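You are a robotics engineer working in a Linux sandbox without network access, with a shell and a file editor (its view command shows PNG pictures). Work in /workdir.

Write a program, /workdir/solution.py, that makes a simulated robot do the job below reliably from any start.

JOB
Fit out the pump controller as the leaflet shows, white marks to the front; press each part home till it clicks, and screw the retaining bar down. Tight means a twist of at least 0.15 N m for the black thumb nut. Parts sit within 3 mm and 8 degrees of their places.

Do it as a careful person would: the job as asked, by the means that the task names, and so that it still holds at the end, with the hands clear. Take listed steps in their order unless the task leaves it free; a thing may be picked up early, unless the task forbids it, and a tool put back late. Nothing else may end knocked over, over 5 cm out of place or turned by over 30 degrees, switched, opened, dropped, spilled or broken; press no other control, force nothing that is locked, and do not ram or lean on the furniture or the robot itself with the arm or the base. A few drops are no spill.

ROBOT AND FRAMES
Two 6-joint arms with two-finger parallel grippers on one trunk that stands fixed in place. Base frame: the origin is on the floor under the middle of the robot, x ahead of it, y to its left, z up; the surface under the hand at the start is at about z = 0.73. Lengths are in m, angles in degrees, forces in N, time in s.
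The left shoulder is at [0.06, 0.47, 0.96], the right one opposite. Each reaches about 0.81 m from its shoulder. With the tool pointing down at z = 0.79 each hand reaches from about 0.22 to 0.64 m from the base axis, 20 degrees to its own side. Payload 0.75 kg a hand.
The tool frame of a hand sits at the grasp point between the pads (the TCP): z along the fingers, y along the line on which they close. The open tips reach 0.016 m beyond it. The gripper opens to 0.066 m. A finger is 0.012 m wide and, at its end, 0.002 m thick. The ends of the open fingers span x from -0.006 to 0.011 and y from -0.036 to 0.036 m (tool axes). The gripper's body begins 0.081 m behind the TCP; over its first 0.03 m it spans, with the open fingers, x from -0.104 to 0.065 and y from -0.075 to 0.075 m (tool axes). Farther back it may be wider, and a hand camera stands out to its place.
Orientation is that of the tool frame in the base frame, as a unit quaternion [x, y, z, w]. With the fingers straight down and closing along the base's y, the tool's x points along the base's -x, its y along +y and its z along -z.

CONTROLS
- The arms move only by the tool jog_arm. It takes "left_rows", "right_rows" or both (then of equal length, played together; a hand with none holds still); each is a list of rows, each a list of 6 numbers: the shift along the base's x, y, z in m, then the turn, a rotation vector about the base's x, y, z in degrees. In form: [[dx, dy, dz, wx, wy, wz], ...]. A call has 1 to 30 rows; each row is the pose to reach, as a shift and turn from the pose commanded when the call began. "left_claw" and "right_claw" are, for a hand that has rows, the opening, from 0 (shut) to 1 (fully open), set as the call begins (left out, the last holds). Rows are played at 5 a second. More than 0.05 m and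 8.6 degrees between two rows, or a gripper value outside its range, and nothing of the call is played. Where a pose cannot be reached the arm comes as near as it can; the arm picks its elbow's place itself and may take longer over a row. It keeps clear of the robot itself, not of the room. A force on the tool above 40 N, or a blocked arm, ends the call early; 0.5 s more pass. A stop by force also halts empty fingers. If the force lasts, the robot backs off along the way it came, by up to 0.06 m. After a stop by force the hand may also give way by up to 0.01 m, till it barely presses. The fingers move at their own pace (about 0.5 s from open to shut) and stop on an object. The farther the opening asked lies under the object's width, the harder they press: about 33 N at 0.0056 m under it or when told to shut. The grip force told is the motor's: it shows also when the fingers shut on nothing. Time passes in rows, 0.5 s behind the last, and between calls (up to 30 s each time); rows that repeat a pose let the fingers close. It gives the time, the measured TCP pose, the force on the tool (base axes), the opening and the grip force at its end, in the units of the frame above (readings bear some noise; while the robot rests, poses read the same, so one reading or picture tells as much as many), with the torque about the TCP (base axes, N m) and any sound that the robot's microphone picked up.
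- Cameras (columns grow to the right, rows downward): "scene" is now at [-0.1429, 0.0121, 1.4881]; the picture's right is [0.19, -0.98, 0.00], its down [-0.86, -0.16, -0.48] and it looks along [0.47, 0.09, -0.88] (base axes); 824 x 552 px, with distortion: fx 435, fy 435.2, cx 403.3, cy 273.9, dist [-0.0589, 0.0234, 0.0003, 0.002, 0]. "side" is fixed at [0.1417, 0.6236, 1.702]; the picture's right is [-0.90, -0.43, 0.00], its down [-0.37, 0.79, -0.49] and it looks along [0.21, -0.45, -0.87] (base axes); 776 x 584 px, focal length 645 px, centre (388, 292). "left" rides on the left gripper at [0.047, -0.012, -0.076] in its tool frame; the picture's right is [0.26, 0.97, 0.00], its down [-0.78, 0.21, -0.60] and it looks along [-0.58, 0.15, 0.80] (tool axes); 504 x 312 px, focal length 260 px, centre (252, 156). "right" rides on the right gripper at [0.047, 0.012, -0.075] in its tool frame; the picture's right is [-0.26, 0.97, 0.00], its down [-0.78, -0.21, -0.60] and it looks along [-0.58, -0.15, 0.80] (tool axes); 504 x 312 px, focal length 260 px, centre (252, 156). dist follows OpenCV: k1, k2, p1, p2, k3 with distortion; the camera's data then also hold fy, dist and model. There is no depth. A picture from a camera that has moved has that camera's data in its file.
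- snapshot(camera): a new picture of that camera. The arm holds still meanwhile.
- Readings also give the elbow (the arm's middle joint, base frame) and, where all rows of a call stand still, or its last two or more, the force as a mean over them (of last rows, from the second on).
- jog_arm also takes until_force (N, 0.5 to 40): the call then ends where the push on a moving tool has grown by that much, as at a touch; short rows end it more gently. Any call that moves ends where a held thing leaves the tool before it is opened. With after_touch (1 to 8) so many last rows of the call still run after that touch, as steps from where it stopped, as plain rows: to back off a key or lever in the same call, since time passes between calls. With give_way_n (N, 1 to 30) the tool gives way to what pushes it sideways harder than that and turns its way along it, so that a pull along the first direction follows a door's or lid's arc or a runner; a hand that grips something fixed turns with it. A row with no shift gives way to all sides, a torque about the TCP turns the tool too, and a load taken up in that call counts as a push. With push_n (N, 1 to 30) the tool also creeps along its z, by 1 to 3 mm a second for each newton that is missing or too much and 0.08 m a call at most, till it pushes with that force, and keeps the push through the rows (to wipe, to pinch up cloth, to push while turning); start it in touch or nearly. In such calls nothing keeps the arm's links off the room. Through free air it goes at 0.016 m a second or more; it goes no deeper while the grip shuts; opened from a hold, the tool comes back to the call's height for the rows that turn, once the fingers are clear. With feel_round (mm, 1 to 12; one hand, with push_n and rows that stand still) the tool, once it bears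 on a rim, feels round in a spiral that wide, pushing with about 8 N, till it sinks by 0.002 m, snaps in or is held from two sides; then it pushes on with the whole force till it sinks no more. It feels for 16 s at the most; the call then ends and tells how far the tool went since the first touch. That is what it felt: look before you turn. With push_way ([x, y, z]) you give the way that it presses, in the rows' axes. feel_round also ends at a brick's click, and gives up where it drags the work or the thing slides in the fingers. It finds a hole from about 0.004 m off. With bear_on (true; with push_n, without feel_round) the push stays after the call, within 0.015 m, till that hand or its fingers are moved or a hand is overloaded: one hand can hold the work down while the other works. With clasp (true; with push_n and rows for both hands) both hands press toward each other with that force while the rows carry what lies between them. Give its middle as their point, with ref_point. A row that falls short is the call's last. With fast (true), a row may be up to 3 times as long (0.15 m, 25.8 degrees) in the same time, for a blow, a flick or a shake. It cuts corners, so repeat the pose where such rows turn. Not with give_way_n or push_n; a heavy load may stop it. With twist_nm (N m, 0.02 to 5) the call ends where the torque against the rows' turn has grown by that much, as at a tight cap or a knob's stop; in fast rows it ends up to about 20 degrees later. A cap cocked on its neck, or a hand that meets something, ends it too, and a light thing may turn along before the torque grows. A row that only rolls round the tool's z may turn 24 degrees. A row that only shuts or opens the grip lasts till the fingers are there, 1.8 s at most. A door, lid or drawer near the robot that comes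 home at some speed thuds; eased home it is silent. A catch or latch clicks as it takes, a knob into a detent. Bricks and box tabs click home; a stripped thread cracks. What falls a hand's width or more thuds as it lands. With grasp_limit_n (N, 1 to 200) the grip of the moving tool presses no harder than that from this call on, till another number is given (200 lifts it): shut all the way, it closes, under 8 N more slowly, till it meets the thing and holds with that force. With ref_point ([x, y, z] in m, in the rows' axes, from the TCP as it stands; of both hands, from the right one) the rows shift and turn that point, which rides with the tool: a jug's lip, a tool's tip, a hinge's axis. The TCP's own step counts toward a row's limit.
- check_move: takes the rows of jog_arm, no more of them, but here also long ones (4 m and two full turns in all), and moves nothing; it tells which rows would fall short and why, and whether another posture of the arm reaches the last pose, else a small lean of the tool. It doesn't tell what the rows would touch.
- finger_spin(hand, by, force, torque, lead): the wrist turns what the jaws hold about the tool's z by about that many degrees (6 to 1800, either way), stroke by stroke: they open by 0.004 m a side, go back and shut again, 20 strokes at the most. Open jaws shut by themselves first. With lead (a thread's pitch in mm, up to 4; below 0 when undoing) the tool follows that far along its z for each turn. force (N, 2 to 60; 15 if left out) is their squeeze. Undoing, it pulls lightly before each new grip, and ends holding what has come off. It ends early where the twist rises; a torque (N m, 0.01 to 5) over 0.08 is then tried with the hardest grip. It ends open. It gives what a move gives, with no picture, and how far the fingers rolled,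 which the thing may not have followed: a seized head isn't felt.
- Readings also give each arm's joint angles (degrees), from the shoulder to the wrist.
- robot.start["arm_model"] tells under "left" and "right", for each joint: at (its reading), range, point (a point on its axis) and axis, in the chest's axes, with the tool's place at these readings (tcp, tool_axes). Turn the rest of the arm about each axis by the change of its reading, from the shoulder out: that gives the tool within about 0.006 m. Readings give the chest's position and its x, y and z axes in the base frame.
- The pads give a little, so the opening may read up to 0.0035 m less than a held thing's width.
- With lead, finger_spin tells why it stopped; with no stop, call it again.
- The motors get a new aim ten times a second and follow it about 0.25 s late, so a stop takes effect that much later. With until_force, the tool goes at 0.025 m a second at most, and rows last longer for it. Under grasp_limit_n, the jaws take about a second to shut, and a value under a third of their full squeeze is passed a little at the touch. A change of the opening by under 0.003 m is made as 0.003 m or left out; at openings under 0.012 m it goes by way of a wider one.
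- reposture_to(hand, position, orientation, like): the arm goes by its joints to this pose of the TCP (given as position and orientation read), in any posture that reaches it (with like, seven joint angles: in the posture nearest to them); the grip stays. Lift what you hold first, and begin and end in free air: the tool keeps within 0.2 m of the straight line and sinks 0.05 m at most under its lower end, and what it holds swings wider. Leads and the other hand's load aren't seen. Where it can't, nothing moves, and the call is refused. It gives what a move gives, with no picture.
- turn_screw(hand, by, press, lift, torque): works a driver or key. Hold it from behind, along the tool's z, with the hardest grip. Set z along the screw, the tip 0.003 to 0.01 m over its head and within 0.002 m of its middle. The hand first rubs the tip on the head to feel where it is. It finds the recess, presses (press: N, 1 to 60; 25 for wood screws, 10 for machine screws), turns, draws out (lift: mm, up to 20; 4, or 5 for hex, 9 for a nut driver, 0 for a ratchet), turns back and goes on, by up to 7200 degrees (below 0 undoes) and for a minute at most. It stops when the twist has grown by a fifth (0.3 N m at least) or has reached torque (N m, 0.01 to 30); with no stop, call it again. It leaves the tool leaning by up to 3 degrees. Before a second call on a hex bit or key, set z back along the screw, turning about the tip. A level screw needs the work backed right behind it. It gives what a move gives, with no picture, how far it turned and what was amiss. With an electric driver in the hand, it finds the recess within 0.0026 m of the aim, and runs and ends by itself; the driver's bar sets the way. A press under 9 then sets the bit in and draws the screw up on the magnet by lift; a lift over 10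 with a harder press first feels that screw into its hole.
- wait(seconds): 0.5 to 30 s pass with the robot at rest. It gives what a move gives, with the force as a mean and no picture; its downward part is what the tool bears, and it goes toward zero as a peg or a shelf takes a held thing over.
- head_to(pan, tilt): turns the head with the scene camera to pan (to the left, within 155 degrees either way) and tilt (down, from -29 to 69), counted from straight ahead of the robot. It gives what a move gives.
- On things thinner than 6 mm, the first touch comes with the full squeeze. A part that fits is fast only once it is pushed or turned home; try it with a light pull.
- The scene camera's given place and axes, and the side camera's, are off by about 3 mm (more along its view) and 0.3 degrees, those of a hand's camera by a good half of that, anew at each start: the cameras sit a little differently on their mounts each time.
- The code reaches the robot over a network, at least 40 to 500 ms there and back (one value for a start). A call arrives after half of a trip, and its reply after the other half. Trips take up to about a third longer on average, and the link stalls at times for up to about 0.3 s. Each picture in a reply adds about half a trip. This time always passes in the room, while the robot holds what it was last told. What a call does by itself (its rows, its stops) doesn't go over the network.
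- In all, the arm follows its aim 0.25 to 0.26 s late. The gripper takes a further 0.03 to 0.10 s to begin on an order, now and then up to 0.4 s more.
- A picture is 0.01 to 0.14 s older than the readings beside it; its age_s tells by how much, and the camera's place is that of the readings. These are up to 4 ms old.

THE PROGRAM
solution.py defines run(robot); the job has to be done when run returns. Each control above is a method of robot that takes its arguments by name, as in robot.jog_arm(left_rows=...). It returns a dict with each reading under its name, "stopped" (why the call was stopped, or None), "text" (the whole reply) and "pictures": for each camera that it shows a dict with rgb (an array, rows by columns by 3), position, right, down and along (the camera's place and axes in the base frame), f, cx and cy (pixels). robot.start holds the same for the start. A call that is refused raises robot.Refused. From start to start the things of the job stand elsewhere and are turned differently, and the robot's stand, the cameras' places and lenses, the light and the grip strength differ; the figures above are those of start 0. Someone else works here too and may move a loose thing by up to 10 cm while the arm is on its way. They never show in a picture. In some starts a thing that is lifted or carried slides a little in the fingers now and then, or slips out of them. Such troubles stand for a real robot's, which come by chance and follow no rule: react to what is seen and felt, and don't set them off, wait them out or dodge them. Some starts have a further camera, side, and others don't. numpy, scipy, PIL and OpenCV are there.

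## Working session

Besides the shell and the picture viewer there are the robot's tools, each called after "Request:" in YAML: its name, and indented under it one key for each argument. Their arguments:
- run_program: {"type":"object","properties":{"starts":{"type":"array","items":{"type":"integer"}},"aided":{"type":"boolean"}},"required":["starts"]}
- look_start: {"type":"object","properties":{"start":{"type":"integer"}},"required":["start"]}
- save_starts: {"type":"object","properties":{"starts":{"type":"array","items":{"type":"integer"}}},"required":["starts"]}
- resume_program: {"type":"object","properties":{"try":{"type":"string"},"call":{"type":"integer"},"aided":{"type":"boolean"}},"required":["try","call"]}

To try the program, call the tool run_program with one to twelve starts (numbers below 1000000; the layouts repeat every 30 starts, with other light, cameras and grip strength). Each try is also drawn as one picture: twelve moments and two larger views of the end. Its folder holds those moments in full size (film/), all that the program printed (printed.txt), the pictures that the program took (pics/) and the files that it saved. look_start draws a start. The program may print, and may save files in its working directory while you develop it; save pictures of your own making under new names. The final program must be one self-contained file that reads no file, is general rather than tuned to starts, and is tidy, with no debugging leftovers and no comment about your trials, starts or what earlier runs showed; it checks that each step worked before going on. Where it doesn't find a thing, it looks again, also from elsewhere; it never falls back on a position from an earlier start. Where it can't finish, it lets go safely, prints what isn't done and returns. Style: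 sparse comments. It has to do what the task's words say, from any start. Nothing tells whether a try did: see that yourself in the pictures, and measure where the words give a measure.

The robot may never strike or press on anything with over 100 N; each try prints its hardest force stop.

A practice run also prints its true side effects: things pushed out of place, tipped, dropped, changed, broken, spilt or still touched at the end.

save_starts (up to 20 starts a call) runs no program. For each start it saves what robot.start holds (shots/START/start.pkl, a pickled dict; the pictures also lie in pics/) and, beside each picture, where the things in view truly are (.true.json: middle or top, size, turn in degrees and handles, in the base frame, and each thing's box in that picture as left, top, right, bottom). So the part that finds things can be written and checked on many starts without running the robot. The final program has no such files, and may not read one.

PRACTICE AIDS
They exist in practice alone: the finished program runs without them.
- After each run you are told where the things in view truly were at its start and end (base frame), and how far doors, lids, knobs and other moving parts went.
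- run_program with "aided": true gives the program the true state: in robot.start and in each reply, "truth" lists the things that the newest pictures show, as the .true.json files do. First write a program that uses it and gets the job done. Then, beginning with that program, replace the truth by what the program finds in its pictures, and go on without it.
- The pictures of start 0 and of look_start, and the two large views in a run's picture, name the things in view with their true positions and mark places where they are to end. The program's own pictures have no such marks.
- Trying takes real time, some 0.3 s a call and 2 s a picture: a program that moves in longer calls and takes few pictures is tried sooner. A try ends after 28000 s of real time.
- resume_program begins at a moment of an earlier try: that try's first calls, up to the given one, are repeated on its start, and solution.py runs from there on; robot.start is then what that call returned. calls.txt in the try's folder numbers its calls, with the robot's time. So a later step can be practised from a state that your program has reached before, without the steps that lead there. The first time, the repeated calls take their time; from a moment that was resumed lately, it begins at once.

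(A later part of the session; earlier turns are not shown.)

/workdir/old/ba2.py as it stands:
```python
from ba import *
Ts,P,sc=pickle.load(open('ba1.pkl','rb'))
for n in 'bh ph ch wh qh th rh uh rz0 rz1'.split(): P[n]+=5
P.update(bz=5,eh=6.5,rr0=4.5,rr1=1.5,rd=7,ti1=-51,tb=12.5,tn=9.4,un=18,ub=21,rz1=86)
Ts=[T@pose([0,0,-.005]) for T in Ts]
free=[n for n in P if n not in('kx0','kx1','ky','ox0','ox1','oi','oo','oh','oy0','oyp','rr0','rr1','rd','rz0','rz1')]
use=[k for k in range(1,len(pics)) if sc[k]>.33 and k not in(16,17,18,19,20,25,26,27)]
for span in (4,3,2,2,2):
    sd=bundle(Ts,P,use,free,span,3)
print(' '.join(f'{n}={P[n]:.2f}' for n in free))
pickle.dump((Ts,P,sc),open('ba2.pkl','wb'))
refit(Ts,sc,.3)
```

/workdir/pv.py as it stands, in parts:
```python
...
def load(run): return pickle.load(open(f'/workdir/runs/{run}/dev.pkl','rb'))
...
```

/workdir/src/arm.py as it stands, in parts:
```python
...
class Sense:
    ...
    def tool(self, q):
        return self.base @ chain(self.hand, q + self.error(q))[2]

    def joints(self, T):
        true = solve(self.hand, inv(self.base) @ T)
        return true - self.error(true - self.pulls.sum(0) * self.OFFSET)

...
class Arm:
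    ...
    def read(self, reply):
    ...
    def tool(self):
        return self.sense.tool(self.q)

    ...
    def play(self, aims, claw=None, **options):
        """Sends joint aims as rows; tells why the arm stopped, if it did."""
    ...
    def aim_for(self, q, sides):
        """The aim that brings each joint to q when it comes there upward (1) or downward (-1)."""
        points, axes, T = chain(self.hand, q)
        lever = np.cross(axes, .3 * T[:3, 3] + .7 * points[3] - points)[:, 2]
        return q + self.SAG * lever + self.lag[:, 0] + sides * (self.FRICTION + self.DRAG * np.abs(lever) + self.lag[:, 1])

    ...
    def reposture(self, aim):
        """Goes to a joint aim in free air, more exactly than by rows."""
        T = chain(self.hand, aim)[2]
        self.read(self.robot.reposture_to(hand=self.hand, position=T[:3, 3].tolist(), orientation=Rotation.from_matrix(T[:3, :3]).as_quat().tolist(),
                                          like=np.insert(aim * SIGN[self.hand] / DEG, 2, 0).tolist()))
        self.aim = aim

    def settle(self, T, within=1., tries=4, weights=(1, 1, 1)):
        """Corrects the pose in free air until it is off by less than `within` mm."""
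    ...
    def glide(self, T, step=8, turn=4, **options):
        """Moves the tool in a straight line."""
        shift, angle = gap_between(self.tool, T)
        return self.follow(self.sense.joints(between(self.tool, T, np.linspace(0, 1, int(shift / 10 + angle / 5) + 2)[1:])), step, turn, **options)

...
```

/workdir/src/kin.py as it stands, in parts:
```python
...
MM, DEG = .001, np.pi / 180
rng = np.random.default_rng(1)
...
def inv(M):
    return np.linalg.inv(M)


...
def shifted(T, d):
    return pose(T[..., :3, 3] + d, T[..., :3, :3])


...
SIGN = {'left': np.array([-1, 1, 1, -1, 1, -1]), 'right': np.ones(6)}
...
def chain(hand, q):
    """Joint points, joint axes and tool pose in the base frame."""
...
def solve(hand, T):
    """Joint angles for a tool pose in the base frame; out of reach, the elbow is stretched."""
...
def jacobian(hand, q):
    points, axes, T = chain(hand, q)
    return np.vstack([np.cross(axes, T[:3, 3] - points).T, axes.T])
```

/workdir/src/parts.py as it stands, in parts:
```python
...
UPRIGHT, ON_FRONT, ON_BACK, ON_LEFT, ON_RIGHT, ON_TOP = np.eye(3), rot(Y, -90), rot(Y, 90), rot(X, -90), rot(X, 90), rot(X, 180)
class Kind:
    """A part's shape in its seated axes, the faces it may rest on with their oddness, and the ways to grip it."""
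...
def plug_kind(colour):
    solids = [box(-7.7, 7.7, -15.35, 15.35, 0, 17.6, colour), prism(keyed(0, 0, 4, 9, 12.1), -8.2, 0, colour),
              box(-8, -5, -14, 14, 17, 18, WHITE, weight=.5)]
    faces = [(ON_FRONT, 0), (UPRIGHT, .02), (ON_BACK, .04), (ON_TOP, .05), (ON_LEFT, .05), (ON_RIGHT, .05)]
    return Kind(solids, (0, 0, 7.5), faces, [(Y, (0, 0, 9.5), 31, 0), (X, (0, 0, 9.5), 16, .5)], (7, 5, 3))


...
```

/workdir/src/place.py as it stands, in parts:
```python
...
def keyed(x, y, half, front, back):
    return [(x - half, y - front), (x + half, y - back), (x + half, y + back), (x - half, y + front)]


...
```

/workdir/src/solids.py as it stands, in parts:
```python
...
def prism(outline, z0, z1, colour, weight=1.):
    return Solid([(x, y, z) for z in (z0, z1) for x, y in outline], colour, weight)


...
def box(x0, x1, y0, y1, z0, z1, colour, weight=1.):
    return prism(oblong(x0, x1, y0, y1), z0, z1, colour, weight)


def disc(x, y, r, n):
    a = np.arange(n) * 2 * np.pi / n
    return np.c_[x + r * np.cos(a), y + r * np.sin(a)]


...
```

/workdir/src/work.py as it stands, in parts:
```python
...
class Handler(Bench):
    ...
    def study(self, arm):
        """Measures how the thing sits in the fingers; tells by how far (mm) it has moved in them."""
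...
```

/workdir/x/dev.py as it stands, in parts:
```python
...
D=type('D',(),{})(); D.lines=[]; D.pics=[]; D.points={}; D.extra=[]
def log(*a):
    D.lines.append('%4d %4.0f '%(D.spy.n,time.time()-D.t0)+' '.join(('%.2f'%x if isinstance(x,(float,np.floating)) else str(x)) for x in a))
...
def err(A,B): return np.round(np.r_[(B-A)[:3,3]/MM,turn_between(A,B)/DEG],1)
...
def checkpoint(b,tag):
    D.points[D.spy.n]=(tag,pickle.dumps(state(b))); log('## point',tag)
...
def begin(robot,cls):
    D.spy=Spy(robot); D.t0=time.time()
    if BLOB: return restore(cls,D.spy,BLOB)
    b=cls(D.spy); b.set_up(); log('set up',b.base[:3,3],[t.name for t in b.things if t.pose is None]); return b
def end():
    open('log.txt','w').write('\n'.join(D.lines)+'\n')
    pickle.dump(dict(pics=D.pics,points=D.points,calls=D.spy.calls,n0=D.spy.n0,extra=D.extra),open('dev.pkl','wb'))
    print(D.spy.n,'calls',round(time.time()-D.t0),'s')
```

```bash
cd /workdir && cat pv.py calls.py t.py ba2.py && tail -30 runs/014_start4/log.txt && ls runs/014_start4 runs/014_start4/pics | head -60
```

```text
from devlib import *
# pv.py run cols scale [cropmm] idx...   (idx like 5 or 3-9)
def load(run): return pickle.load(open(f'/workdir/runs/{run}/dev.pkl','rb'))
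def getpic(d):
    d=dict(d); d['rgb']=cv2.imdecode(d['rgb'],1)[...,::-1].copy(); p=Picture(d); p.place,p.spread,p.cast=d['place'],d['spread'],d['cast']
    if d['mount'] is not None: p.hidden=p.cover(finger_model(d['gap']),inv(d['mount']),4)
    return p
if __name__=='__main__':
    K=kit(); ims=[]; cols,sc,crop=int(sys.argv[1]),float(sys.argv[2]),int(sys.argv[3])
    for a in sys.argv[4:]:
        if 'start' in a: R=load(a); name=a; continue
        r=[int(x) for x in a.split('-')]
        for k in range(r[0],min(r[-1]+1,len(R['pics']))):
            d=R['pics'][k]; p=getpic(d); shown={i:T for i,T in d['show']}
            others=[(K[i].kind.model,T) for i,T in enumerate(d['poses']) if T is not None and i not in shown]
            L=[seen_from(p.place,[(K[i].kind.model,T),(FIXED,pose())]+others) for i,T in shown.items()][-1:]
            if sc>0: L.append(seen_from(p.place,[(FIXED,pose())]+others+[(K[i].kind.model,T) for i,T in shown.items()]))
            c=None
            if crop and shown:
                i,T=d['show'][-1]; c=(np.clip(p.pixels(apply(inv(p.place)@T,K[i].kind.centre)),0,p.size),crop)
            ims.append(overlay(p,L,sc=abs(sc),flip=d['cam']!='scene',crop=c,tag=f'{name[4:]} p{k} n{d["n"]}'+d['tag']))
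    sheet(ims,cols)
import pickle,sys,numpy as np
R=pickle.load(open(f'runs/{sys.argv[1]}/dev.pkl','rb'))
for n in range(int(sys.argv[2]),int(sys.argv[3])+1):
    name,k,a=R['calls'][n-1-R['n0']]
    h=k.get('hand') or k.get('camera') or ('left' if 'left_rows' in k else 'right')
    kk={x:(len(v),np.round(v[-1],3).tolist()) if x.endswith('rows') else v for x,v in k.items() if x not in('like','orientation')}
    rest=[l for l in a.get('text','').split('\n') if not l.startswith(('time','left_','right_','chest','head','left j','right j','stops so'))]
    print(n,name,kk,a.get(h+'_position'),a.get(h+'_force'),a.get(h+'_finger_gap'),a.get('refused',''),rest)
from ba2 import *
pics,objs=gather(['014_start4','014_start14'],[0])
c=PLUGS['green']
def build(p):
    S=[box(-p['hx'],p['hx'],-p['hy'],p['hy'],0,p['top'],c),prism(keyed(0,0,p['px'],p['pf'],p['pb']),-p['len'],0,c),
       box(-p['hx']-p['mo'],p['mx'],-p['my'],p['my'],p['mz'],p['top']+p['mt'],(215,215,215))]
    S+=[prism(disc(p['sx'],y*p['sp'],p['sr'],6),p['top']-1,p['top']+p['st'],(200,200,200),1) for y in(-1.5,-.5,.5,1.5)]
    return {'part':S,'fixed':fixed_solids()}
par=dict(hx=7.75,hy=15.35,top=17.55,px=4,pf=9,pb=12.1,len=8.3,mo=.3,mx=-4.4,my=14.7,mz=10.7,mt=.35,sx=2.1,sp=7.65,sr=2.45,st=.3)
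sig={k:.3 for k in par}; sig['mz']=1
g={}
for p in pics:
    key=p.things[1]; tool=p.place@inv(p.d['mount'])
    if 'study' in p.tag and (p.k>=21 if 'start4' in p.tag else p.k>=16):
        g.setdefault(key[0],inv(tool)@objs[key][1]); objs[key][1]=tool@g[key[0]]
M=bundle(pics,build,par,sig,objs,spans=(3,3,2,2,2,2))
sel=[]
for p in pics:
    T=objs[p.things[1]][1]
    if 'study' in p.tag: print(p.k,p.tag,told(T),'in hand',told(inv(p.place@inv(p.d['mount']))@T)[0]); 
    if (p.k>=21 if 'start4' in p.tag else p.k>=16): sel.append(p)
show(sel,M,objs,5,crop=(380,55,np.array([0,0,.004])))
from ba import *
import pv
def gather(runs,index,want=lambda d,T:True):
    """pictures that show thing `index`; each gets its own free pose"""
    pics=[]; objs={'fixed':['fixed',pose(),None]}; K=kit()
    for run in runs:
        R=pv.load(run)
        for k,d in enumerate(R['pics']):
            for i,T in d['show']:
                if i not in index or d['mount'] is None or not want(d,T): continue
                p=pv.getpic(d); p.guess=p.place.copy(); p.k=k; p.tag=run[4:]+d['tag']; key=(run,k,i); p.d=d
                if 'study' in d['tag']:
                    g=inv(p.place@inv(d['mount']))@T; S=carried(inv(g)@pose([PAD_X,0,.01]),doubt([2,.4,2],[.7,4,.7]))
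                else: S=at_centre(K[i].kind,T,[2,2,.25],[.6,.6,4])
                objs[key]=['part',T.copy(),S]; p.things=['fixed',key]; pics.append(p)
    return pics,objs
  83  192 -6 [ 0.4 -1.   6.5 -0.4 -0.2 -0.3] [-8.2 14.2 23.1] [-0.11  0.19 -0.1 ] [-0.02  1.07  0.03  0.16 -1.22 -0.61] []
  84  198 -12 [ 1.1 -1.   5.8 -0.5 -0.2 -0.3] [-8.2 13.8 28.3] [ 0.35  0.52 -0.1 ] [-0.07  1.59  0.15  0.12 -1.8  -0.61] []
  85  203 stopped stopped in row 14 (left hand): the force on the tool passed its limit at 40 N (the readings are from after the stop); the commanded pose is now the measured one
  85  203 -20 [ 0.7 -0.5  5.5 -0.5 -0.1  0. ] [-3.1  4.6 -0.8] [-0.2  -0.09  0.04] [0. 0. 0. 0. 0. 0.] []
  86  210 stopped stopped in row 16 (left hand): the force on the tool passed its limit at 43 N (the readings are from after the stop); the commanded pose is now the measured one
  86  210 -30 [ 1.9 -0.6  4.8 -0.7 -0.6  0.1] [-0.7  0.8  2.7] [-0.09 -0.06  0.01] [0. 0. 0. 0. 0. 0.] []
  86  210 time: 168.5
left_position: [0.3406, 0.0227, 0.7977]
left_orientation: [0.008, 1.0, -0.019, 0.021]
left_force: [-0.7, 0.8, 2.7]
left_ft_torque: [-0.09, -0.06, 0.01]
left_finger_gap: 0.0299
left_grip_force: 32.3
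left_joint angles: [58.2, 43.8, 0.0, 73.6, -0.9, 59.5, 57.6]
left_elbow: [0.192, 0.2572, 1.1351]
right_position: [0.2436, -0.558, 1.0827]
right_orientation: [0.007, 1.0, -0.002, 0.004]
right_force: [-0.6, 1.1, 0.0]
right_ft_torque: [0.06, 0.02, 0.03]
right_finger_gap: 0.0418
right_grip_force: 0.1
right_joint angles: [-25.5, -29.6, 0.0, 113.4, -0.1, 95.7, -24.8]
right_elbow: [-0.0269, -0.4291, 1.2501]
left joints allow a turn about the tool's z of: [230.0, -110.0]
chest position: [-0.0001, -0.0001, 0.9601]
chest axes: [[1.0, -0.0001, 0.0001], [0.0001, 1.0, -0.0001], [-0.0001, 0.0001, 1.0]]
head pan, tilt: [7.2, 64.8]
stops so far: 2, the hardest at 43 N
stopped in row 16 (left hand): the force on the tool passed its limit at 43 N (the readings are from after the stop); the commanded pose is now the measured one
  87  211   study p25 LOOSE 0.16 0.11 0.47 moved 4.74 loose-firm [ 1.5 -0.1 -3.8  0.  -5.9  0.4] gap 29.9
runs/014_start4:
calls.txt
dev.pkl
film
film.png
log.txt
pics
printed.txt
solution.py

runs/014_start4/pics:
000_left.json
000_left.png
000_right.json
000_right.png
000_scene.json
000_scene.png
000_side.json
000_side.png
005_scene.json
005_scene.png
006_scene.json
006_scene.png
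009_right.json
009_right.png
011_right.json
011_right.png
013_right.json
013_right.png
016_right.json
016_right.png
018_right.json
018_right.png
021_right.json
021_right.png
023_right.json
023_right.png
026_right.json
026_right.png
028_right.json
028_right.png
031_right.json
031_right.png
039_right.json
039_right.png
042_right.json
042_right.png
049_right.json
049_right.png
052_right.json
052_right.png
059_right.json
059_right.png
062_right.json
062_right.png
070_right.json
070_right.png
074_left.json
074_left.png
076_left.json
```

View /workdir/start0/pics/000_scene.png

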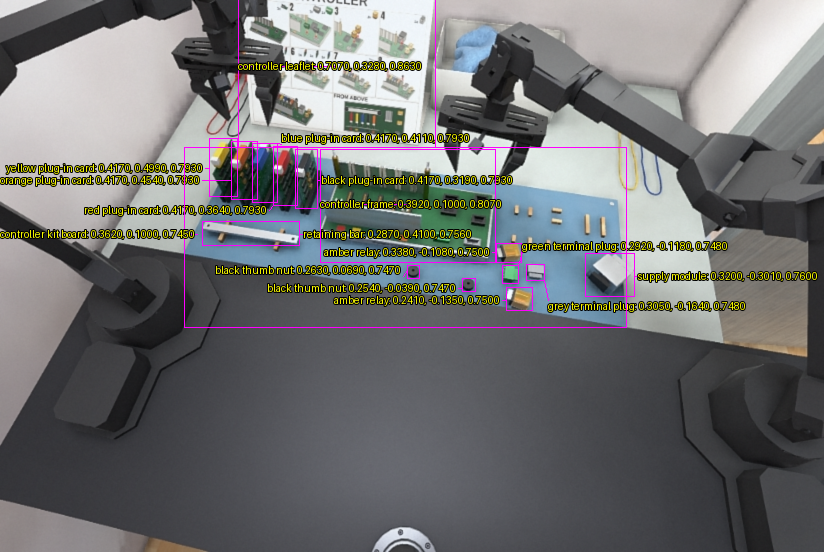

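```bash
cd /workdir && python - <<'E'
import re
s=open('src/parts.py').read()
old=s[s.index("    solids = [box(-7.7, 7.7, -15.35"):s.index("    faces = [(ON_FRONT, 0), (UPRIGHT, .02), (ON_BACK, .04), (ON_TOP, .05), (ON_LEFT, .05), (ON_RIGHT, .05)]\n    return Kind(solids, (0, 0, 7.5)")]
new="""    solids = [box(-7.7, 7.7, -15.35, 15.35, 0, 17.6, colour), prism(keyed(0, 0, 4, 9, 12.05), -8.3, 0, colour),
              box(-8.2, -4.4, -14.7, 14.7, 11.4, 17.95, (215, 215, 215))]
    solids += [prism(disc(2.1, y, 2.5, 6), 16.6, 18, (200, 200, 200)) for y in (-11.45, -3.8, 3.8, 11.45)]
"""
open('src/parts.py','w').write(s.replace(old,new))
E
python pv.py 3 -2 0 014_start4 23-25 014_start14 18-21; cat runs/014_start4/printed.txt | tail -30
```

```text
87 calls 211 s
```

View /workdir/v/a.png

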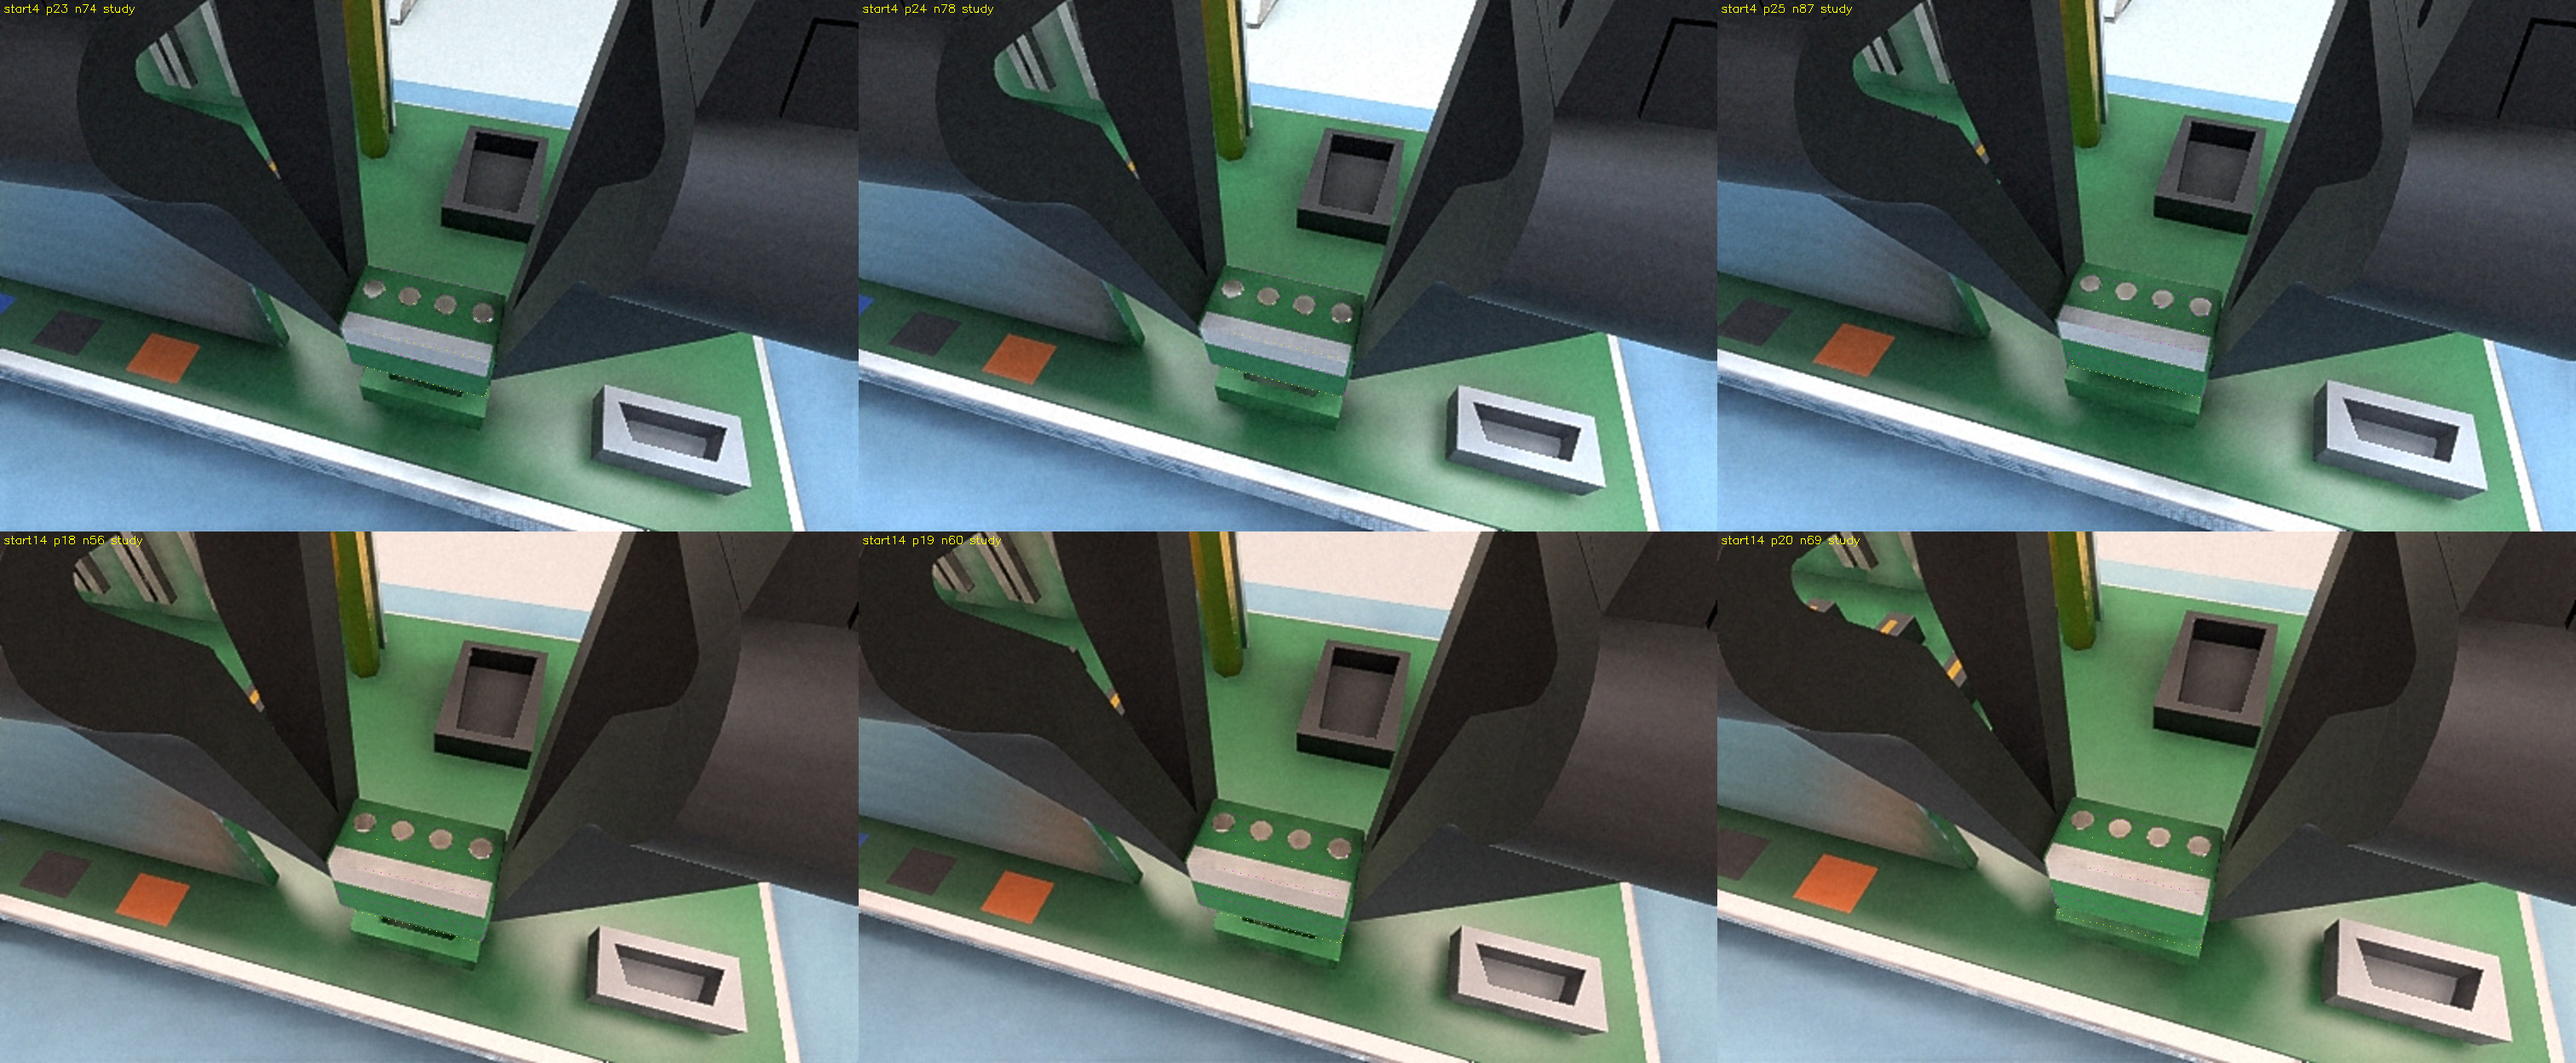

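```bash
cd /workdir && sed -n '74,82p' runs/014_start4/calls.txt | cut -c1-200; cat build.py
cat > blob.py <<'E'
import pickle,sys,base64,zlib
R=pickle.load(open(f'runs/{sys.argv[1]}/dev.pkl','rb'))
if len(sys.argv)==2: print({n:p[0] for n,p in R['points'].items()})
else:
    open('x/blob.py','w').write('BLOB=%r\n'%base64.b64encode(zlib.compress(R['points'][int(sys.argv[2])][1])))
    print(R['points'][int(sys.argv[2])][0])
E
python blob.py 014_start4; python blob.py 014_start4 78
cat > x/e2.py <<'E'
def said(arm): return [l for l in arm.reply['text'].split('\n') if not l.startswith(('time','left_','right_','chest','head','left j','right j','stops so'))]
def run(robot):
    try:
        b=begin(robot,Handler); t=b.things[0]; arm=b.busy
        b.study(arm); b.study(arm)
        above=shifted(t.seat,Z*.0105)
        for k in range(5):
            log('err',err(above,arm.tool@arm.grasp)); 
            if arm.settle(above@inv(arm.grasp),.3,1,(1,1,.3))<.3: break
        b.study(arm); log('err',err(above,arm.tool@arm.grasp))
        checkpoint(b,'aligned')
        for n in (8,15,25,30):
            r=arm.play([arm.aim]*5,push_n=n,push_way=[0,0,-1])
            log(n,r,err(t.seat,arm.tool@arm.grasp),arm.force,arm.torque,arm.reply['time'],said(arm))
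        b.study(arm); log('err',err(t.seat,arm.tool@arm.grasp))
        r=arm.play([arm.aim]*5,push_n=30,push_way=[0,0,-1],feel_round=2)
        log(n,r,err(t.seat,arm.tool@arm.grasp),arm.force,arm.torque,arm.reply['time'],said(arm))
        b.study(arm); log('err',err(t.seat,arm.tool@arm.grasp))
    except Exception: log(traceback.format_exc())
    end(); print('\n'.join(D.lines))
E
python build.py x/dev.py x/blob.py x/e2.py
```

```text
74 147.6 s snapshot
75 149.0 s reposture_to
76 149.8 s reposture_to
77 150.6 s reposture_to
78 150.8 s snapshot
79 152.5 s jog_arm
80 153.7 s jog_arm
81 154.9 s jog_arm
82 156.5 s jog_arm
import sys
mods=open('/workdir/src/ORDER').read().split()
s=''.join(open(f'/workdir/src/{m}.py').read() for m in mods)
for f in sys.argv[1:]: s+='\n\n'+open(f).read()
compile(s,'solution.py','exec')
open('/workdir/solution.py','w').write(s)
print(len(s.splitlines()),'lines')
{23: 'surveyed', 70: 'ready green plug', 78: 'above green plug'}
above green plug
1407 lines
```

Request:
resume_program:
  try: "014_start4"
  call: 78

```text
start 4: the program ran to its end; ended at 182 s after 15 calls; force stops 0; side effects: rack green is still touched; picture: runs/015_start4/film.png
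truly, at the start (base frame, m): retaining bar middle [0.287, 0.41, 0.756], turned -90.0 degrees; red plug-in card middle [0.417, 0.364, 0.793], turned -90.0 degrees; yellow plug-in card middle [0.417, 0.499, 0.793], turned -90.0 degrees; blue plug-in card middle [0.417, 0.411, 0.793], turned 90.0 degrees; black plug-in card middle [0.417, 0.319, 0.793], turned -90.0 degrees; orange plug-in card middle [0.417, 0.454, 0.793], turned -90.0 degrees; supply module middle [0.371, -0.352, 0.758], turned -90.0 degrees; amber relay middle [0.456, -0.175, 0.75], turned -105.0 degrees; amber relay middle [0.382, -0.266, 0.75], turned -112.0 degrees; green terminal plug middle [0.277, -0.076, 0.748], turned -146.0 degrees; grey terminal plug middle [0.402, -0.131, 0.748], turned 123.0 degrees; black thumb nut middle [0.314, -0.178, 0.747], turned 71.0 degrees; black thumb nut middle [0.254, -0.224, 0.747], turned -110.0 degrees; controller frame middle [0.392, 0.1, 0.807], turned -90.0 degrees; controller kit board middle [0.362, 0.1, 0.745], turned -90.0 degrees; controller leaflet middle [0.707, 0.328, 0.863], turned -90.0 degrees
truly, at the end (base frame, m): retaining bar middle [0.287, 0.41, 0.756], turned -90.0 degrees; red plug-in card middle [0.417, 0.363, 0.793], turned -90.0 degrees; yellow plug-in card middle [0.417, 0.498, 0.793], turned -90.0 degrees; blue plug-in card middle [0.417, 0.411, 0.793], turned 90.0 degrees; black plug-in card middle [0.417, 0.318, 0.793], turned -90.0 degrees; orange plug-in card middle [0.417, 0.453, 0.793], turned -90.0 degrees; supply module middle [0.371, -0.352, 0.758], turned -90.0 degrees; amber relay middle [0.456, -0.175, 0.75], turned -105.0 degrees; amber relay middle [0.382, -0.266, 0.75], turned -112.0 degrees; green terminal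 plug middle [0.337, 0.026, 0.783], turned -90.0 degrees; grey terminal plug middle [0.402, -0.131, 0.748], turned 123.0 degrees; black thumb nut middle [0.314, -0.178, 0.747], turned 71.0 degrees; black thumb nut middle [0.254, -0.224, 0.747], turned -110.0 degrees; controller frame middle [0.392, 0.1, 0.807], turned -90.0 degrees; controller kit board middle [0.362, 0.1, 0.745], turned -90.0 degrees
93 calls 63 s
  79    2   study p0 firm 0.60 0.94 0.61 moved 0.39 loose-firm [ 0.1 -0.1  0.2 -0.2 -0.7 -0.1] gap 29.7
  80    4   study p1 firm 0.61 0.19 0.61 moved 0.13 loose-firm [ 0.  -0.1  0.2 -0.2 -0.4 -0.1] gap 29.7
  80    4 err [-0.7 -0.3  3.2 -0.2 -0.8 -0.1]
  81    7 err [-1.2 -0.1 -0.3 -0.2  0.1 -0.2]
  82    8 err [-1.2 -0.1 -0.4 -0.2  0.2 -0.2]
  83   10 err [-0.4 -0.7 -0.4  0.1  0.3  0.2]
  84   11 err [ 0.2 -0.5  0.1 -0.1 -0.1 -0.2]
  86   14   study p2 firm 0.66 0.08 0.66 moved 0.09 loose-firm [ 0.  -0.   0.1 -0.1 -0.2 -0.1] gap 29.7
  86   14 err [-0.1 -0.7 -0.5 -0.2 -0.3  0.2]
  86   14 ## point aligned
  87   18 8 None [ 0.5 -1.   7.  -0.2 -0.4  0.1] [-3.1  6.7 14.7] [ 0.34  0.35 -0.06] 159.20 []
  88   21 15 None [ 0.6 -1.   6.9 -0.3 -0.4 -0. ] [-5.5  8.8 17.4] [ 0.37  0.42 -0.07] 160.80 []
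  89   25 25 None [ 1.2 -1.2  6.2 -0.4 -0.5 -0.2] [-8.1 13.4 28.5] [ 0.46  0.49 -0.1 ] 162.40 []
  90   28 30 None [ 1.5 -1.2  5.9 -0.5 -0.5 -0.1] [-10.6  17.2  32.1] [ 0.48  0.51 -0.1 ] 164.00 []
  91   30   study p3 firm 0.67 0.88 0.68 moved 0.47 loose-firm [-0.3 -0.1  0.2 -0.4  0.5 -0.4] gap 29.9
  91   30 err [ 0.9 -1.2  6.3 -0.7  0.  -0.1]
  92   61 30 None [ 0.5  1.1  3.4 -3.  -0.5 -0.1] [-2.4 -6.   6.9] [-0.47  0.01  0.04] 181.60 ['the left tool went since the first touch: [-0.0005, 0.0025, -0.003]']
  93   63   study p4 firm 0.63 0.27 0.63 moved 0.22 loose-firm [-0.2 -0.1  0.1 -0.2  0.4 -0.2] gap 29.7
  93   63 err [ 0.2  0.6  3.4 -3.1 -0.1 -0. ]
```

```bash
cd /workdir && cat > t.py <<'E'
from devlib import *
import re,glob
for run in ['014_start4','014_start14']:
    R=pickle.load(open(f'runs/{run}/dev.pkl','rb'))
    for line in open(f'runs/{run}/log.txt'):
        v=re.findall(r'\[([^\]]*)\]',line)
        if len(v)>=4 and re.match(r'\s*\d+\s+\d+ -?\d+ \[',line):
            n=int(line.split()[0]); a=R['calls'][n-1][2]; h='left' if 'left_rows' in R['calls'][n-1][1] else 'right'
            q=np.delete(a[h+'_joint angles'],2)*DEG*SIGN[h]; w=np.r_[a[h+'_force'],a[h+'_ft_torque']]
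            lag=np.array(v[3].split(),float); tau=-jacobian(h,q).T@w
            print(n,h,w,'lag',lag,'tau',tau.round(2))
E
python t.py
```

```text
79 left [-0.4   0.3   2.6   0.21  0.2   0.03] lag [-0.08 -0.64  0.22  0.14 -0.51 -0.32] tau [ 0.07  1.01  0.28  0.09 -0.36  0.03]
80 left [ 1.3  -1.6   4.1   0.2   0.15  0.  ] lag [-0.09 -0.34 -0.11  0.16  0.06 -0.34] tau [-0.14  2.24  1.57 -0.03  0.19 -0.  ]
81 left [-6.   11.9   7.8  -0.18  0.   -0.03] lag [ 0.01 -0.2  -0.15  0.12 -0.52 -0.35] tau [-0.6   2.12 -2.15 -0.13 -2.44 -0.02]
82 left [-0.9   2.8  16.1   0.3   0.39 -0.05] lag [-0.01  0.22  0.26  0.15 -0.92 -0.48] tau [-0.33  7.57  3.02 -0.01 -0.9  -0.05]
83 left [-8.2  14.2  23.1  -0.11  0.19 -0.1 ] lag [-0.02  1.07  0.03  0.16 -1.22 -0.61] tau [-0.19  9.56  0.89  0.04 -3.06 -0.09]
84 left [-8.2  13.8  28.3   0.35  0.52 -0.1 ] lag [-0.07  1.59  0.15  0.12 -1.8  -0.61] tau [-0.09 11.78  1.87  0.09 -3.51 -0.09]
85 left [-3.1   4.6  -0.8  -0.2  -0.09  0.04] lag [0. 0. 0. 0. 0. 0.] tau [ 0.06 -1.1  -1.87  0.09 -0.9   0.04]
86 left [-0.7   0.8   2.7  -0.09 -0.06  0.01] lag [0. 0. 0. 0. 0. 0.] tau [ 0.08  1.36  0.5   0.03 -0.07  0.01]
61 left [-1.    1.5   2.3   0.19  0.09 -0.05] lag [-0.15 -0.44 -0.05  0.15 -0.26 -0.24] tau [-0.04  0.54 -0.34 -0.11 -0.6  -0.03]
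62 left [-0.4   1.2   3.3   0.22  0.03 -0.07] lag [-0.15 -0.44  0.03  0.03 -0.31 -0.4 ] tau [-0.14  1.09  0.13 -0.2  -0.47 -0.05]
63 left [ 0.7  -0.3   2.2   0.15  0.03 -0.06] lag [-0.13 -0.42 -0.01  0.03 -0.23 -0.45] tau [-0.09  0.95  0.62 -0.13 -0.03 -0.05]
64 left [-1.5   1.3   9.2   0.25  0.14 -0.04] lag [-0.04 -0.06  0.06  0.07 -0.62 -0.42] tau [ 0.18  3.49  1.06  0.05 -0.83 -0.02]
65 left [-4.1   5.6  22.2   0.46  0.39 -0.05] lag [-0.17  0.71  0.13  0.06 -1.35 -0.45] tau [-0.15  8.13  1.8   0.02 -2.37 -0.01]
66 left [-3.5   6.4  26.6   0.29  0.34  0.06] lag [-0.38  1.04  0.23  0.12 -1.44  0.12] tau [-0.7  10.24  2.88  0.01 -2.28  0.08]
67 left [-0.1  -0.1  -0.3  -0.14 -0.09  0.01] lag [0. 0. 0. 0. 0. 0.] tau [ 0.05  0.03  0.1   0.05  0.17 -0.  ]
68 left [-1.9   2.4   0.8  -0.14 -0.01  0.01] lag [0. 0. 0. 0. 0. 0.] tau [-0.05 -0.04 -0.86  0.03 -0.51 -0.  ]
```

```bash
cd /workdir && cat > x/e2.py <<'E'
def said(arm): return [l for l in arm.reply['text'].split('\n') if not l.startswith(('time','left_','right_','chest','head','left j','right j','stops so'))]
def note(arm,tag): D.extra.append((tag,arm.aim.copy(),arm.q.copy(),np.r_[arm.force,arm.torque]))
def run(robot):
    try:
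        b=begin(robot,Handler); t=b.things[0]; arm=b.busy
        b.study(arm); b.study(arm)
        above=shifted(t.seat,Z*.0105)
        q=arm.sense.joints(above@inv(arm.grasp)); up=arm.sense.joints(shifted(above,Z*.008)@inv(arm.grasp))
        sides=np.sign(q-up); back=up-sides*.25*DEG
        A=arm.aim_for(q,sides); B=arm.aim_for(back,-sides)
        for mode in ('rows1','rows4','rep','rep+row'):
            for k in range(4):
                arm.reposture(B)
                if mode=='rep': arm.reposture(A)
                elif mode=='rep+row': arm.reposture(A); arm.play([A])
                else: arm.play([B+(A-B)*s for s in (.33,.66,1)]+[A]*int(mode[-1]))
                log(mode,err(above,arm.tool@arm.grasp),arm.force,((arm.aim-arm.q)/DEG).round(2)); note(arm,mode)
        P=shifted(t.seat,[0,-.004,.0083])
        arm.glide(shifted(P,Z*.003)@inv(arm.grasp)); arm.glide(shifted(P,-Z*.001)@inv(arm.grasp),step=2)
        A=arm.aim+np.array([0,1.3,.7,0,0,0])*DEG
        for k in range(36):
            a=A+rng.uniform(-1,1,6)*np.array([.5,.5,.5,.7,.7,1])*DEG
            arm.play([a]*3); note(arm,'press')
    except Exception: log(traceback.format_exc())
    end(); print('\n'.join(D.lines))
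E
python build.py x/dev.py x/blob.py x/e2.py
```

```text
1412 lines
```

Request:
resume_program:
  try: "014_start4"
  call: 78

```text
start 4: the program ran to its end; ended at 237 s after 76 calls; force stops 0; side effects: rack green is still touched; picture: runs/016_start4/film.png
truly, at the start (base frame, m): retaining bar middle [0.287, 0.41, 0.756], turned -90.0 degrees; red plug-in card middle [0.417, 0.364, 0.793], turned -90.0 degrees; yellow plug-in card middle [0.417, 0.499, 0.793], turned -90.0 degrees; blue plug-in card middle [0.417, 0.411, 0.793], turned 90.0 degrees; black plug-in card middle [0.417, 0.319, 0.793], turned -90.0 degrees; orange plug-in card middle [0.417, 0.454, 0.793], turned -90.0 degrees; supply module middle [0.371, -0.352, 0.758], turned -90.0 degrees; amber relay middle [0.456, -0.175, 0.75], turned -105.0 degrees; amber relay middle [0.382, -0.266, 0.75], turned -112.0 degrees; green terminal plug middle [0.277, -0.076, 0.748], turned -146.0 degrees; grey terminal plug middle [0.402, -0.131, 0.748], turned 123.0 degrees; black thumb nut middle [0.314, -0.178, 0.747], turned 71.0 degrees; black thumb nut middle [0.254, -0.224, 0.747], turned -110.0 degrees; controller frame middle [0.392, 0.1, 0.807], turned -90.0 degrees; controller kit board middle [0.362, 0.1, 0.745], turned -90.0 degrees; controller leaflet middle [0.707, 0.328, 0.863], turned -90.0 degrees
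truly, at the end (base frame, m): retaining bar middle [0.287, 0.41, 0.756], turned -90.0 degrees; red plug-in card middle [0.417, 0.363, 0.793], turned -90.0 degrees; yellow plug-in card middle [0.417, 0.498, 0.793], turned -90.0 degrees; blue plug-in card middle [0.417, 0.412, 0.793], turned 90.0 degrees; black plug-in card middle [0.417, 0.318, 0.793], turned -90.0 degrees; orange plug-in card middle [0.417, 0.453, 0.793], turned -90.0 degrees; supply module middle [0.371, -0.352, 0.758], turned -90.0 degrees; amber relay middle [0.456, -0.175, 0.75], turned -105.0 degrees; amber relay middle [0.382, -0.266, 0.75], turned -112.0 degrees; green terminal plug middle [0.338, 0.019, 0.787], turned -90.0 degrees; grey terminal plug middle [0.402, -0.131, 0.748], turned 123.0 degrees; black thumb nut middle [0.314, -0.178, 0.747], turned 71.0 degrees; black thumb nut middle [0.254, -0.224, 0.747], turned -110.0 degrees; controller frame middle [0.392, 0.1, 0.807], turned -90.0 degrees; controller kit board middle [0.362, 0.1, 0.745], turned -90.0 degrees
154 calls 143 s
  79    2   study p0 firm 0.60 0.93 0.61 moved 0.39 loose-firm [ 0.1 -0.1  0.2 -0.2 -0.7 -0.1] gap 29.7
  80    4   study p1 firm 0.59 0.17 0.59 moved 0.11 loose-firm [ 0.  -0.1  0.2 -0.2 -0.4 -0.1] gap 29.7
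  82    9 rows1 [ 0.1 -0.5 -1.3 -0.1  0.1  0.1] [0.3 0.4 2.8] [ 0.06 -0.63  0.14  0.16 -0.15 -0.13]
  84   13 rows1 [-0.   0.2 -0.6 -0.  -0.   0.2] [-0.2  0.7  2.4] [ 0.09 -0.4  -0.16  0.   -0.05  0.04]
  86   17 rows1 [-0.1  1.2 -2.2  0.2  0.   0.1] [-2.   4.   1.9] [ 0.05 -0.54 -0.24 -0.05 -0.02 -0.03]
  88   22 rows1 [-1.4 -1.   0.9 -0.2 -0.1 -0.2] [ 0.9 -1.8  3.2] [ 0.26 -0.17 -0.29  0.05  0.06 -0.15]
  90   27 rows4 [-0.7 -0.6 -0.7  0.1 -0.  -0.2] [ 0.1 -0.5  3. ] [ 0.22 -0.55  0.11 -0.05 -0.26 -0.23]
  92   32 rows4 [-0.2  0.9 -0.4 -0.1  0.1  0.2] [ 0.9 -2.   2.7] [ 0.01 -0.26 -0.4   0.13  0.06 -0.14]
  94   37 rows4 [-1.2  0.   0.1 -0.   0.1 -0.1] [-0.7 -1.6  2.4] [ 0.15 -0.31 -0.2   0.15 -0.18 -0.24]
  96   42 rows4 [-1.4 -0.1  0.5 -0.2 -0.1 -0.1] [ 0.9 -1.2  2.7] [ 0.22 -0.06 -0.59  0.05  0.25 -0.14]
  98   45 rep [-1.1 -0.6  0.2 -0.   0.1 -0.2] [ 0.8 -2.   1.8] [ 0.2  -0.38 -0.05  0.11 -0.21 -0.25]
 100   48 rep [-0.7 -0.8  0.8 -0.1 -0.  -0.1] [ 0.9 -1.7  2.4] [ 0.19 -0.35  0.04  0.03 -0.25 -0.14]
 102   51 rep [-1.4 -1.2  0.8 -0.4 -0.  -0. ] [ 0.6 -1.5  2.2] [ 0.22 -0.15 -0.34  0.21  0.19 -0.15]
 104   54 rep [-0.9 -0.9  0.7 -0.2  0.  -0.1] [ 0.8 -0.7  3. ] [ 0.18 -0.31 -0.06  0.15 -0.15 -0.23]
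 107   58 rep+row [-1.3 -0.7 -0.3  0.   0.1 -0.1] [ 0.1 -1.   2.5] [ 0.24 -0.46  0.02  0.06 -0.26 -0.13]
 110   63 rep+row [-0.9 -1.  -0.2 -0.3  0.  -0. ] [ 1.  -1.6  2.4] [ 0.14 -0.32 -0.24  0.26  0.18 -0.23]
 113   68 rep+row [-1.1 -0.3  0.  -0.2  0.  -0.1] [ 0.4 -1.6  2.8] [ 0.16 -0.24 -0.33  0.16  0.09 -0.24]
 116   72 rep+row [-1.1 -0.6 -0.6  0.1  0.1 -0. ] [ 0.6 -2.6  3.1] [ 0.19 -0.56  0.13  0.12 -0.34 -0.15]
```

```bash
cd /workdir && cat > t.py <<'E'
from devlib import *
R=pickle.load(open('runs/016_start4/dev.pkl','rb'))
E=R['extra']
lag=np.array([(a-q)/DEG for t,a,q,w in E]); tau=np.array([-jacobian('left',q).T@w for t,a,q,w in E]); qq=np.array([q/DEG for t,a,q,w in E])
for j in range(6):
    for name,s in (('free',slice(0,16)),('press',slice(16,None))):
        k=np.polyfit(lag[s,j],tau[s,j],1); print(j+1,name,'kp Nm/deg',k.round(2),'res',np.std(tau[s,j]-np.polyval(k,lag[s,j])).round(2),'sd lag',lag[s,j].std().round(2))
print(np.c_[lag[:16],tau[:16]].round(2))
print(np.c_[(qq-qq[16])[16:30],lag[16:30],tau[16:30]].round(2))
E
python t.py
```

```text
1 free kp Nm/deg [ 0.94 -0.05] res 0.24 sd lag 0.07
1 press kp Nm/deg [1.51 0.1 ] res 0.26 sd lag 0.31
2 free kp Nm/deg [0.53 1.5 ] res 0.3 sd lag 0.16
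2 press kp Nm/deg [3.4  5.57] res 1.14 sd lag 0.23
3 free kp Nm/deg [-0.04  0.83] res 0.5 sd lag 0.2
3 press kp Nm/deg [2.66 2.38] res 1.41 sd lag 0.28
4 free kp Nm/deg [0.25 0.05] res 0.1 sd lag 0.09
4 press kp Nm/deg [0.51 0.  ] res 0.2 sd lag 0.27
5 free kp Nm/deg [0.03 0.01] res 0.24 sd lag 0.18
5 press kp Nm/deg [ 0.96 -0.45] res 0.88 sd lag 0.45
6 free kp Nm/deg [0.1  0.02] res 0.02 sd lag 0.08
6 press kp Nm/deg [ 0.12 -0.01] res 0.05 sd lag 0.33
[[ 0.06 -0.63  0.14  0.16 -0.15 -0.13 -0.22  1.32  0.58 -0.15 -0.15 -0.03]
 [ 0.09 -0.4  -0.16  0.   -0.05  0.04 -0.14  1.05  0.33  0.04 -0.23  0.03]
 [ 0.05 -0.54 -0.24 -0.05 -0.02 -0.03 -0.21  0.42 -0.83 -0.13 -0.75 -0.01]
 [ 0.26 -0.17 -0.29  0.05  0.06 -0.15  0.1   1.77  1.32  0.08  0.19  0.  ]
 [ 0.22 -0.55  0.11 -0.05 -0.26 -0.23  0.11  1.42  0.74  0.08 -0.13 -0.02]
 [ 0.01 -0.26 -0.4   0.13  0.06 -0.14  0.17  1.53  1.23 -0.    0.22 -0.01]
 [ 0.15 -0.31 -0.2   0.15 -0.18 -0.24  0.8   1.21  0.78  0.19 -0.   -0.04]
 [ 0.22 -0.06 -0.59  0.05  0.25 -0.14 -0.11  1.4   0.99  0.06  0.06  0.04]
 [ 0.2  -0.38 -0.05  0.11 -0.21 -0.25  0.18  1.04  0.96  0.15  0.2   0.02]
 [ 0.19 -0.35  0.04  0.03 -0.25 -0.14  0.06  1.36  1.09  0.09  0.19  0.01]
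 [ 0.22 -0.15 -0.34  0.21  0.19 -0.15  0.14  1.19  0.92  0.13  0.12  0.01]
 [ 0.18 -0.31 -0.06  0.15 -0.15 -0.23 -0.14  1.52  0.95 -0.    0.   -0.02]
 [ 0.24 -0.46  0.02  0.06 -0.26 -0.13  0.17  1.24  0.77  0.17 -0.02  0.06]
 [ 0.14 -0.32 -0.24  0.26  0.18 -0.23 -0.    1.3   1.03  0.07  0.13  0.  ]
 [ 0.16 -0.24 -0.33  0.16  0.09 -0.24  0.26  1.49  1.06  0.16  0.1   0.01]
 [ 0.19 -0.56  0.13  0.12 -0.34 -0.15  0.45  1.78  1.43  0.22  0.27  0.  ]]
[[ 0.    0.    0.    0.    0.    0.    0.06  1.07  0.49 -0.03  0.27 -0.25  0.19  9.85  5.16  0.24  0.17  0.01]
 [ 0.08 -0.   -0.   -0.22 -0.02  0.3   0.25  0.49  0.29 -0.15  0.    0.38  0.36  8.52  5.59  0.14  0.89 -0.04]
 [ 0.1   0.   -0.01 -0.23 -0.03  1.08  0.41  0.58 -0.01  0.27 -0.24 -0.19  0.91  6.2   1.48  0.47 -1.35  0.01]
 [ 0.38  0.11 -0.19 -1.01  0.19  0.7  -0.34  0.96  0.66 -0.23 -0.12 -0.07 -0.5   7.98  3.16 -0.1  -0.53 -0.04]
 [ 0.24 -0.05  0.11 -0.61 -0.21  1.2  -0.29  0.92  0.32  0.46 -0.59 -0.22 -0.27  9.16  4.84  0.12 -0.06 -0.  ]
 [ 0.35 -0.02  0.05 -0.93 -0.04 -0.01 -0.17  0.64  0.27 -0.33  0.18 -0.14 -0.16  5.9   1.72 -0.04 -0.86 -0.02]
 [ 0.36  0.11 -0.2  -0.94  0.2   0.17 -0.18  0.58  0.03  0.17 -0.59 -0.73 -0.1   7.9   3.14  0.04 -0.93 -0.07]
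 [ 0.18  0.01 -0.02 -0.43 -0.01  0.88 -0.14  0.8   0.7   0.39  0.27  0.05  0.11  8.31  3.65  0.27 -0.25  0.08]
 [ 0.37  0.02 -0.02 -0.95 -0.01  0.38 -0.54  0.82  0.49  0.06 -0.45 -0.76 -0.41  9.41  4.6  -0.18 -0.3  -0.12]
 [ 0.36 -0.01  0.04 -0.94 -0.14  1.49 -0.73  0.35  0.24  0.34 -0.51 -0.46 -0.95  8.2   4.66 -0.2   0.19 -0.02]
 [ 0.36 -0.01  0.06 -0.92 -0.23  1.59 -0.25  1.11  0.05  0.67 -0.58 -0.73 -0.26 10.21  4.4   0.12 -0.9  -0.04]
 [ 0.3   0.03 -0.01 -0.8  -0.12  0.1  -0.69  0.94  0.19 -0.22 -0.72 -0.57 -1.02  8.61  1.01 -0.38 -2.7  -0.15]
 [ 0.3   0.03 -0.04 -0.8  -0.05  0.3  -0.4   0.82  0.41  0.02  0.28  0.44 -0.17  7.93  3.47  0.14 -0.3   0.02]
 [ 0.22  0.02 -0.02 -0.54 -0.12  1.08  0.33  1.14  0.37  0.56  0.1  -0.01  0.18  9.77  5.42  0.35  0.26  0.04]]
```

```bash
cd /workdir && cat > x/e2.py <<'E'
def said(arm): return [l for l in arm.reply['text'].split('\n') if not l.startswith(('time','left_','right_','chest','head','left j','right j','stops so'))]
def note(arm,tag): D.extra.append((tag,arm.aim.copy(),arm.q.copy(),np.r_[arm.force,arm.torque]))
def run(robot):
    try:
        b=begin(robot,Handler); t=b.things[0]; arm=b.busy
        arm.glide(shifted(arm.tool,Z*.012))
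        A=arm.aim.copy(); T=chain(arm.hand,A)[2]
        for k in range(8): arm.play([A]); note(arm,'zero1')
        for k in range(6): arm.play([A]*4); note(arm,'zero4')
        for k in range(4): arm.read(b.robot.wait(seconds=.5)); note(arm,'wait')
        for d in (.2,1,4):
            for k in range(10): arm.play([solve(arm.hand,shifted(T,Z*d*MM*(k%2==0)))]); note(arm,'z%s'%d)
        for k in range(10): arm.play([solve(arm.hand,shifted(T,Z*4*MM*(k%2==0)))],until_force=20); note(arm,'uf')
        for k in range(10): arm.reposture(solve(arm.hand,shifted(T,Z*4*MM*(k%2==0)))); note(arm,'rep')
    except Exception: log(traceback.format_exc())
    end(); print('\n'.join(D.lines))
E
python build.py x/dev.py x/blob.py x/e2.py
cat > t.py <<'E'
from devlib import *
R=pickle.load(open(f'runs/{sys.argv[1]}/dev.pkl','rb'))
E=R['extra']; T0=chain('left',E[0][2])[2]
for t,a,q,w in E: print(t,((chain('left',q)[2]-T0)[:3,3]/MM).round(1),(-jacobian('left',q).T@w).round(1)[[0,1,2,4]])
E
```

```text
1403 lines
```

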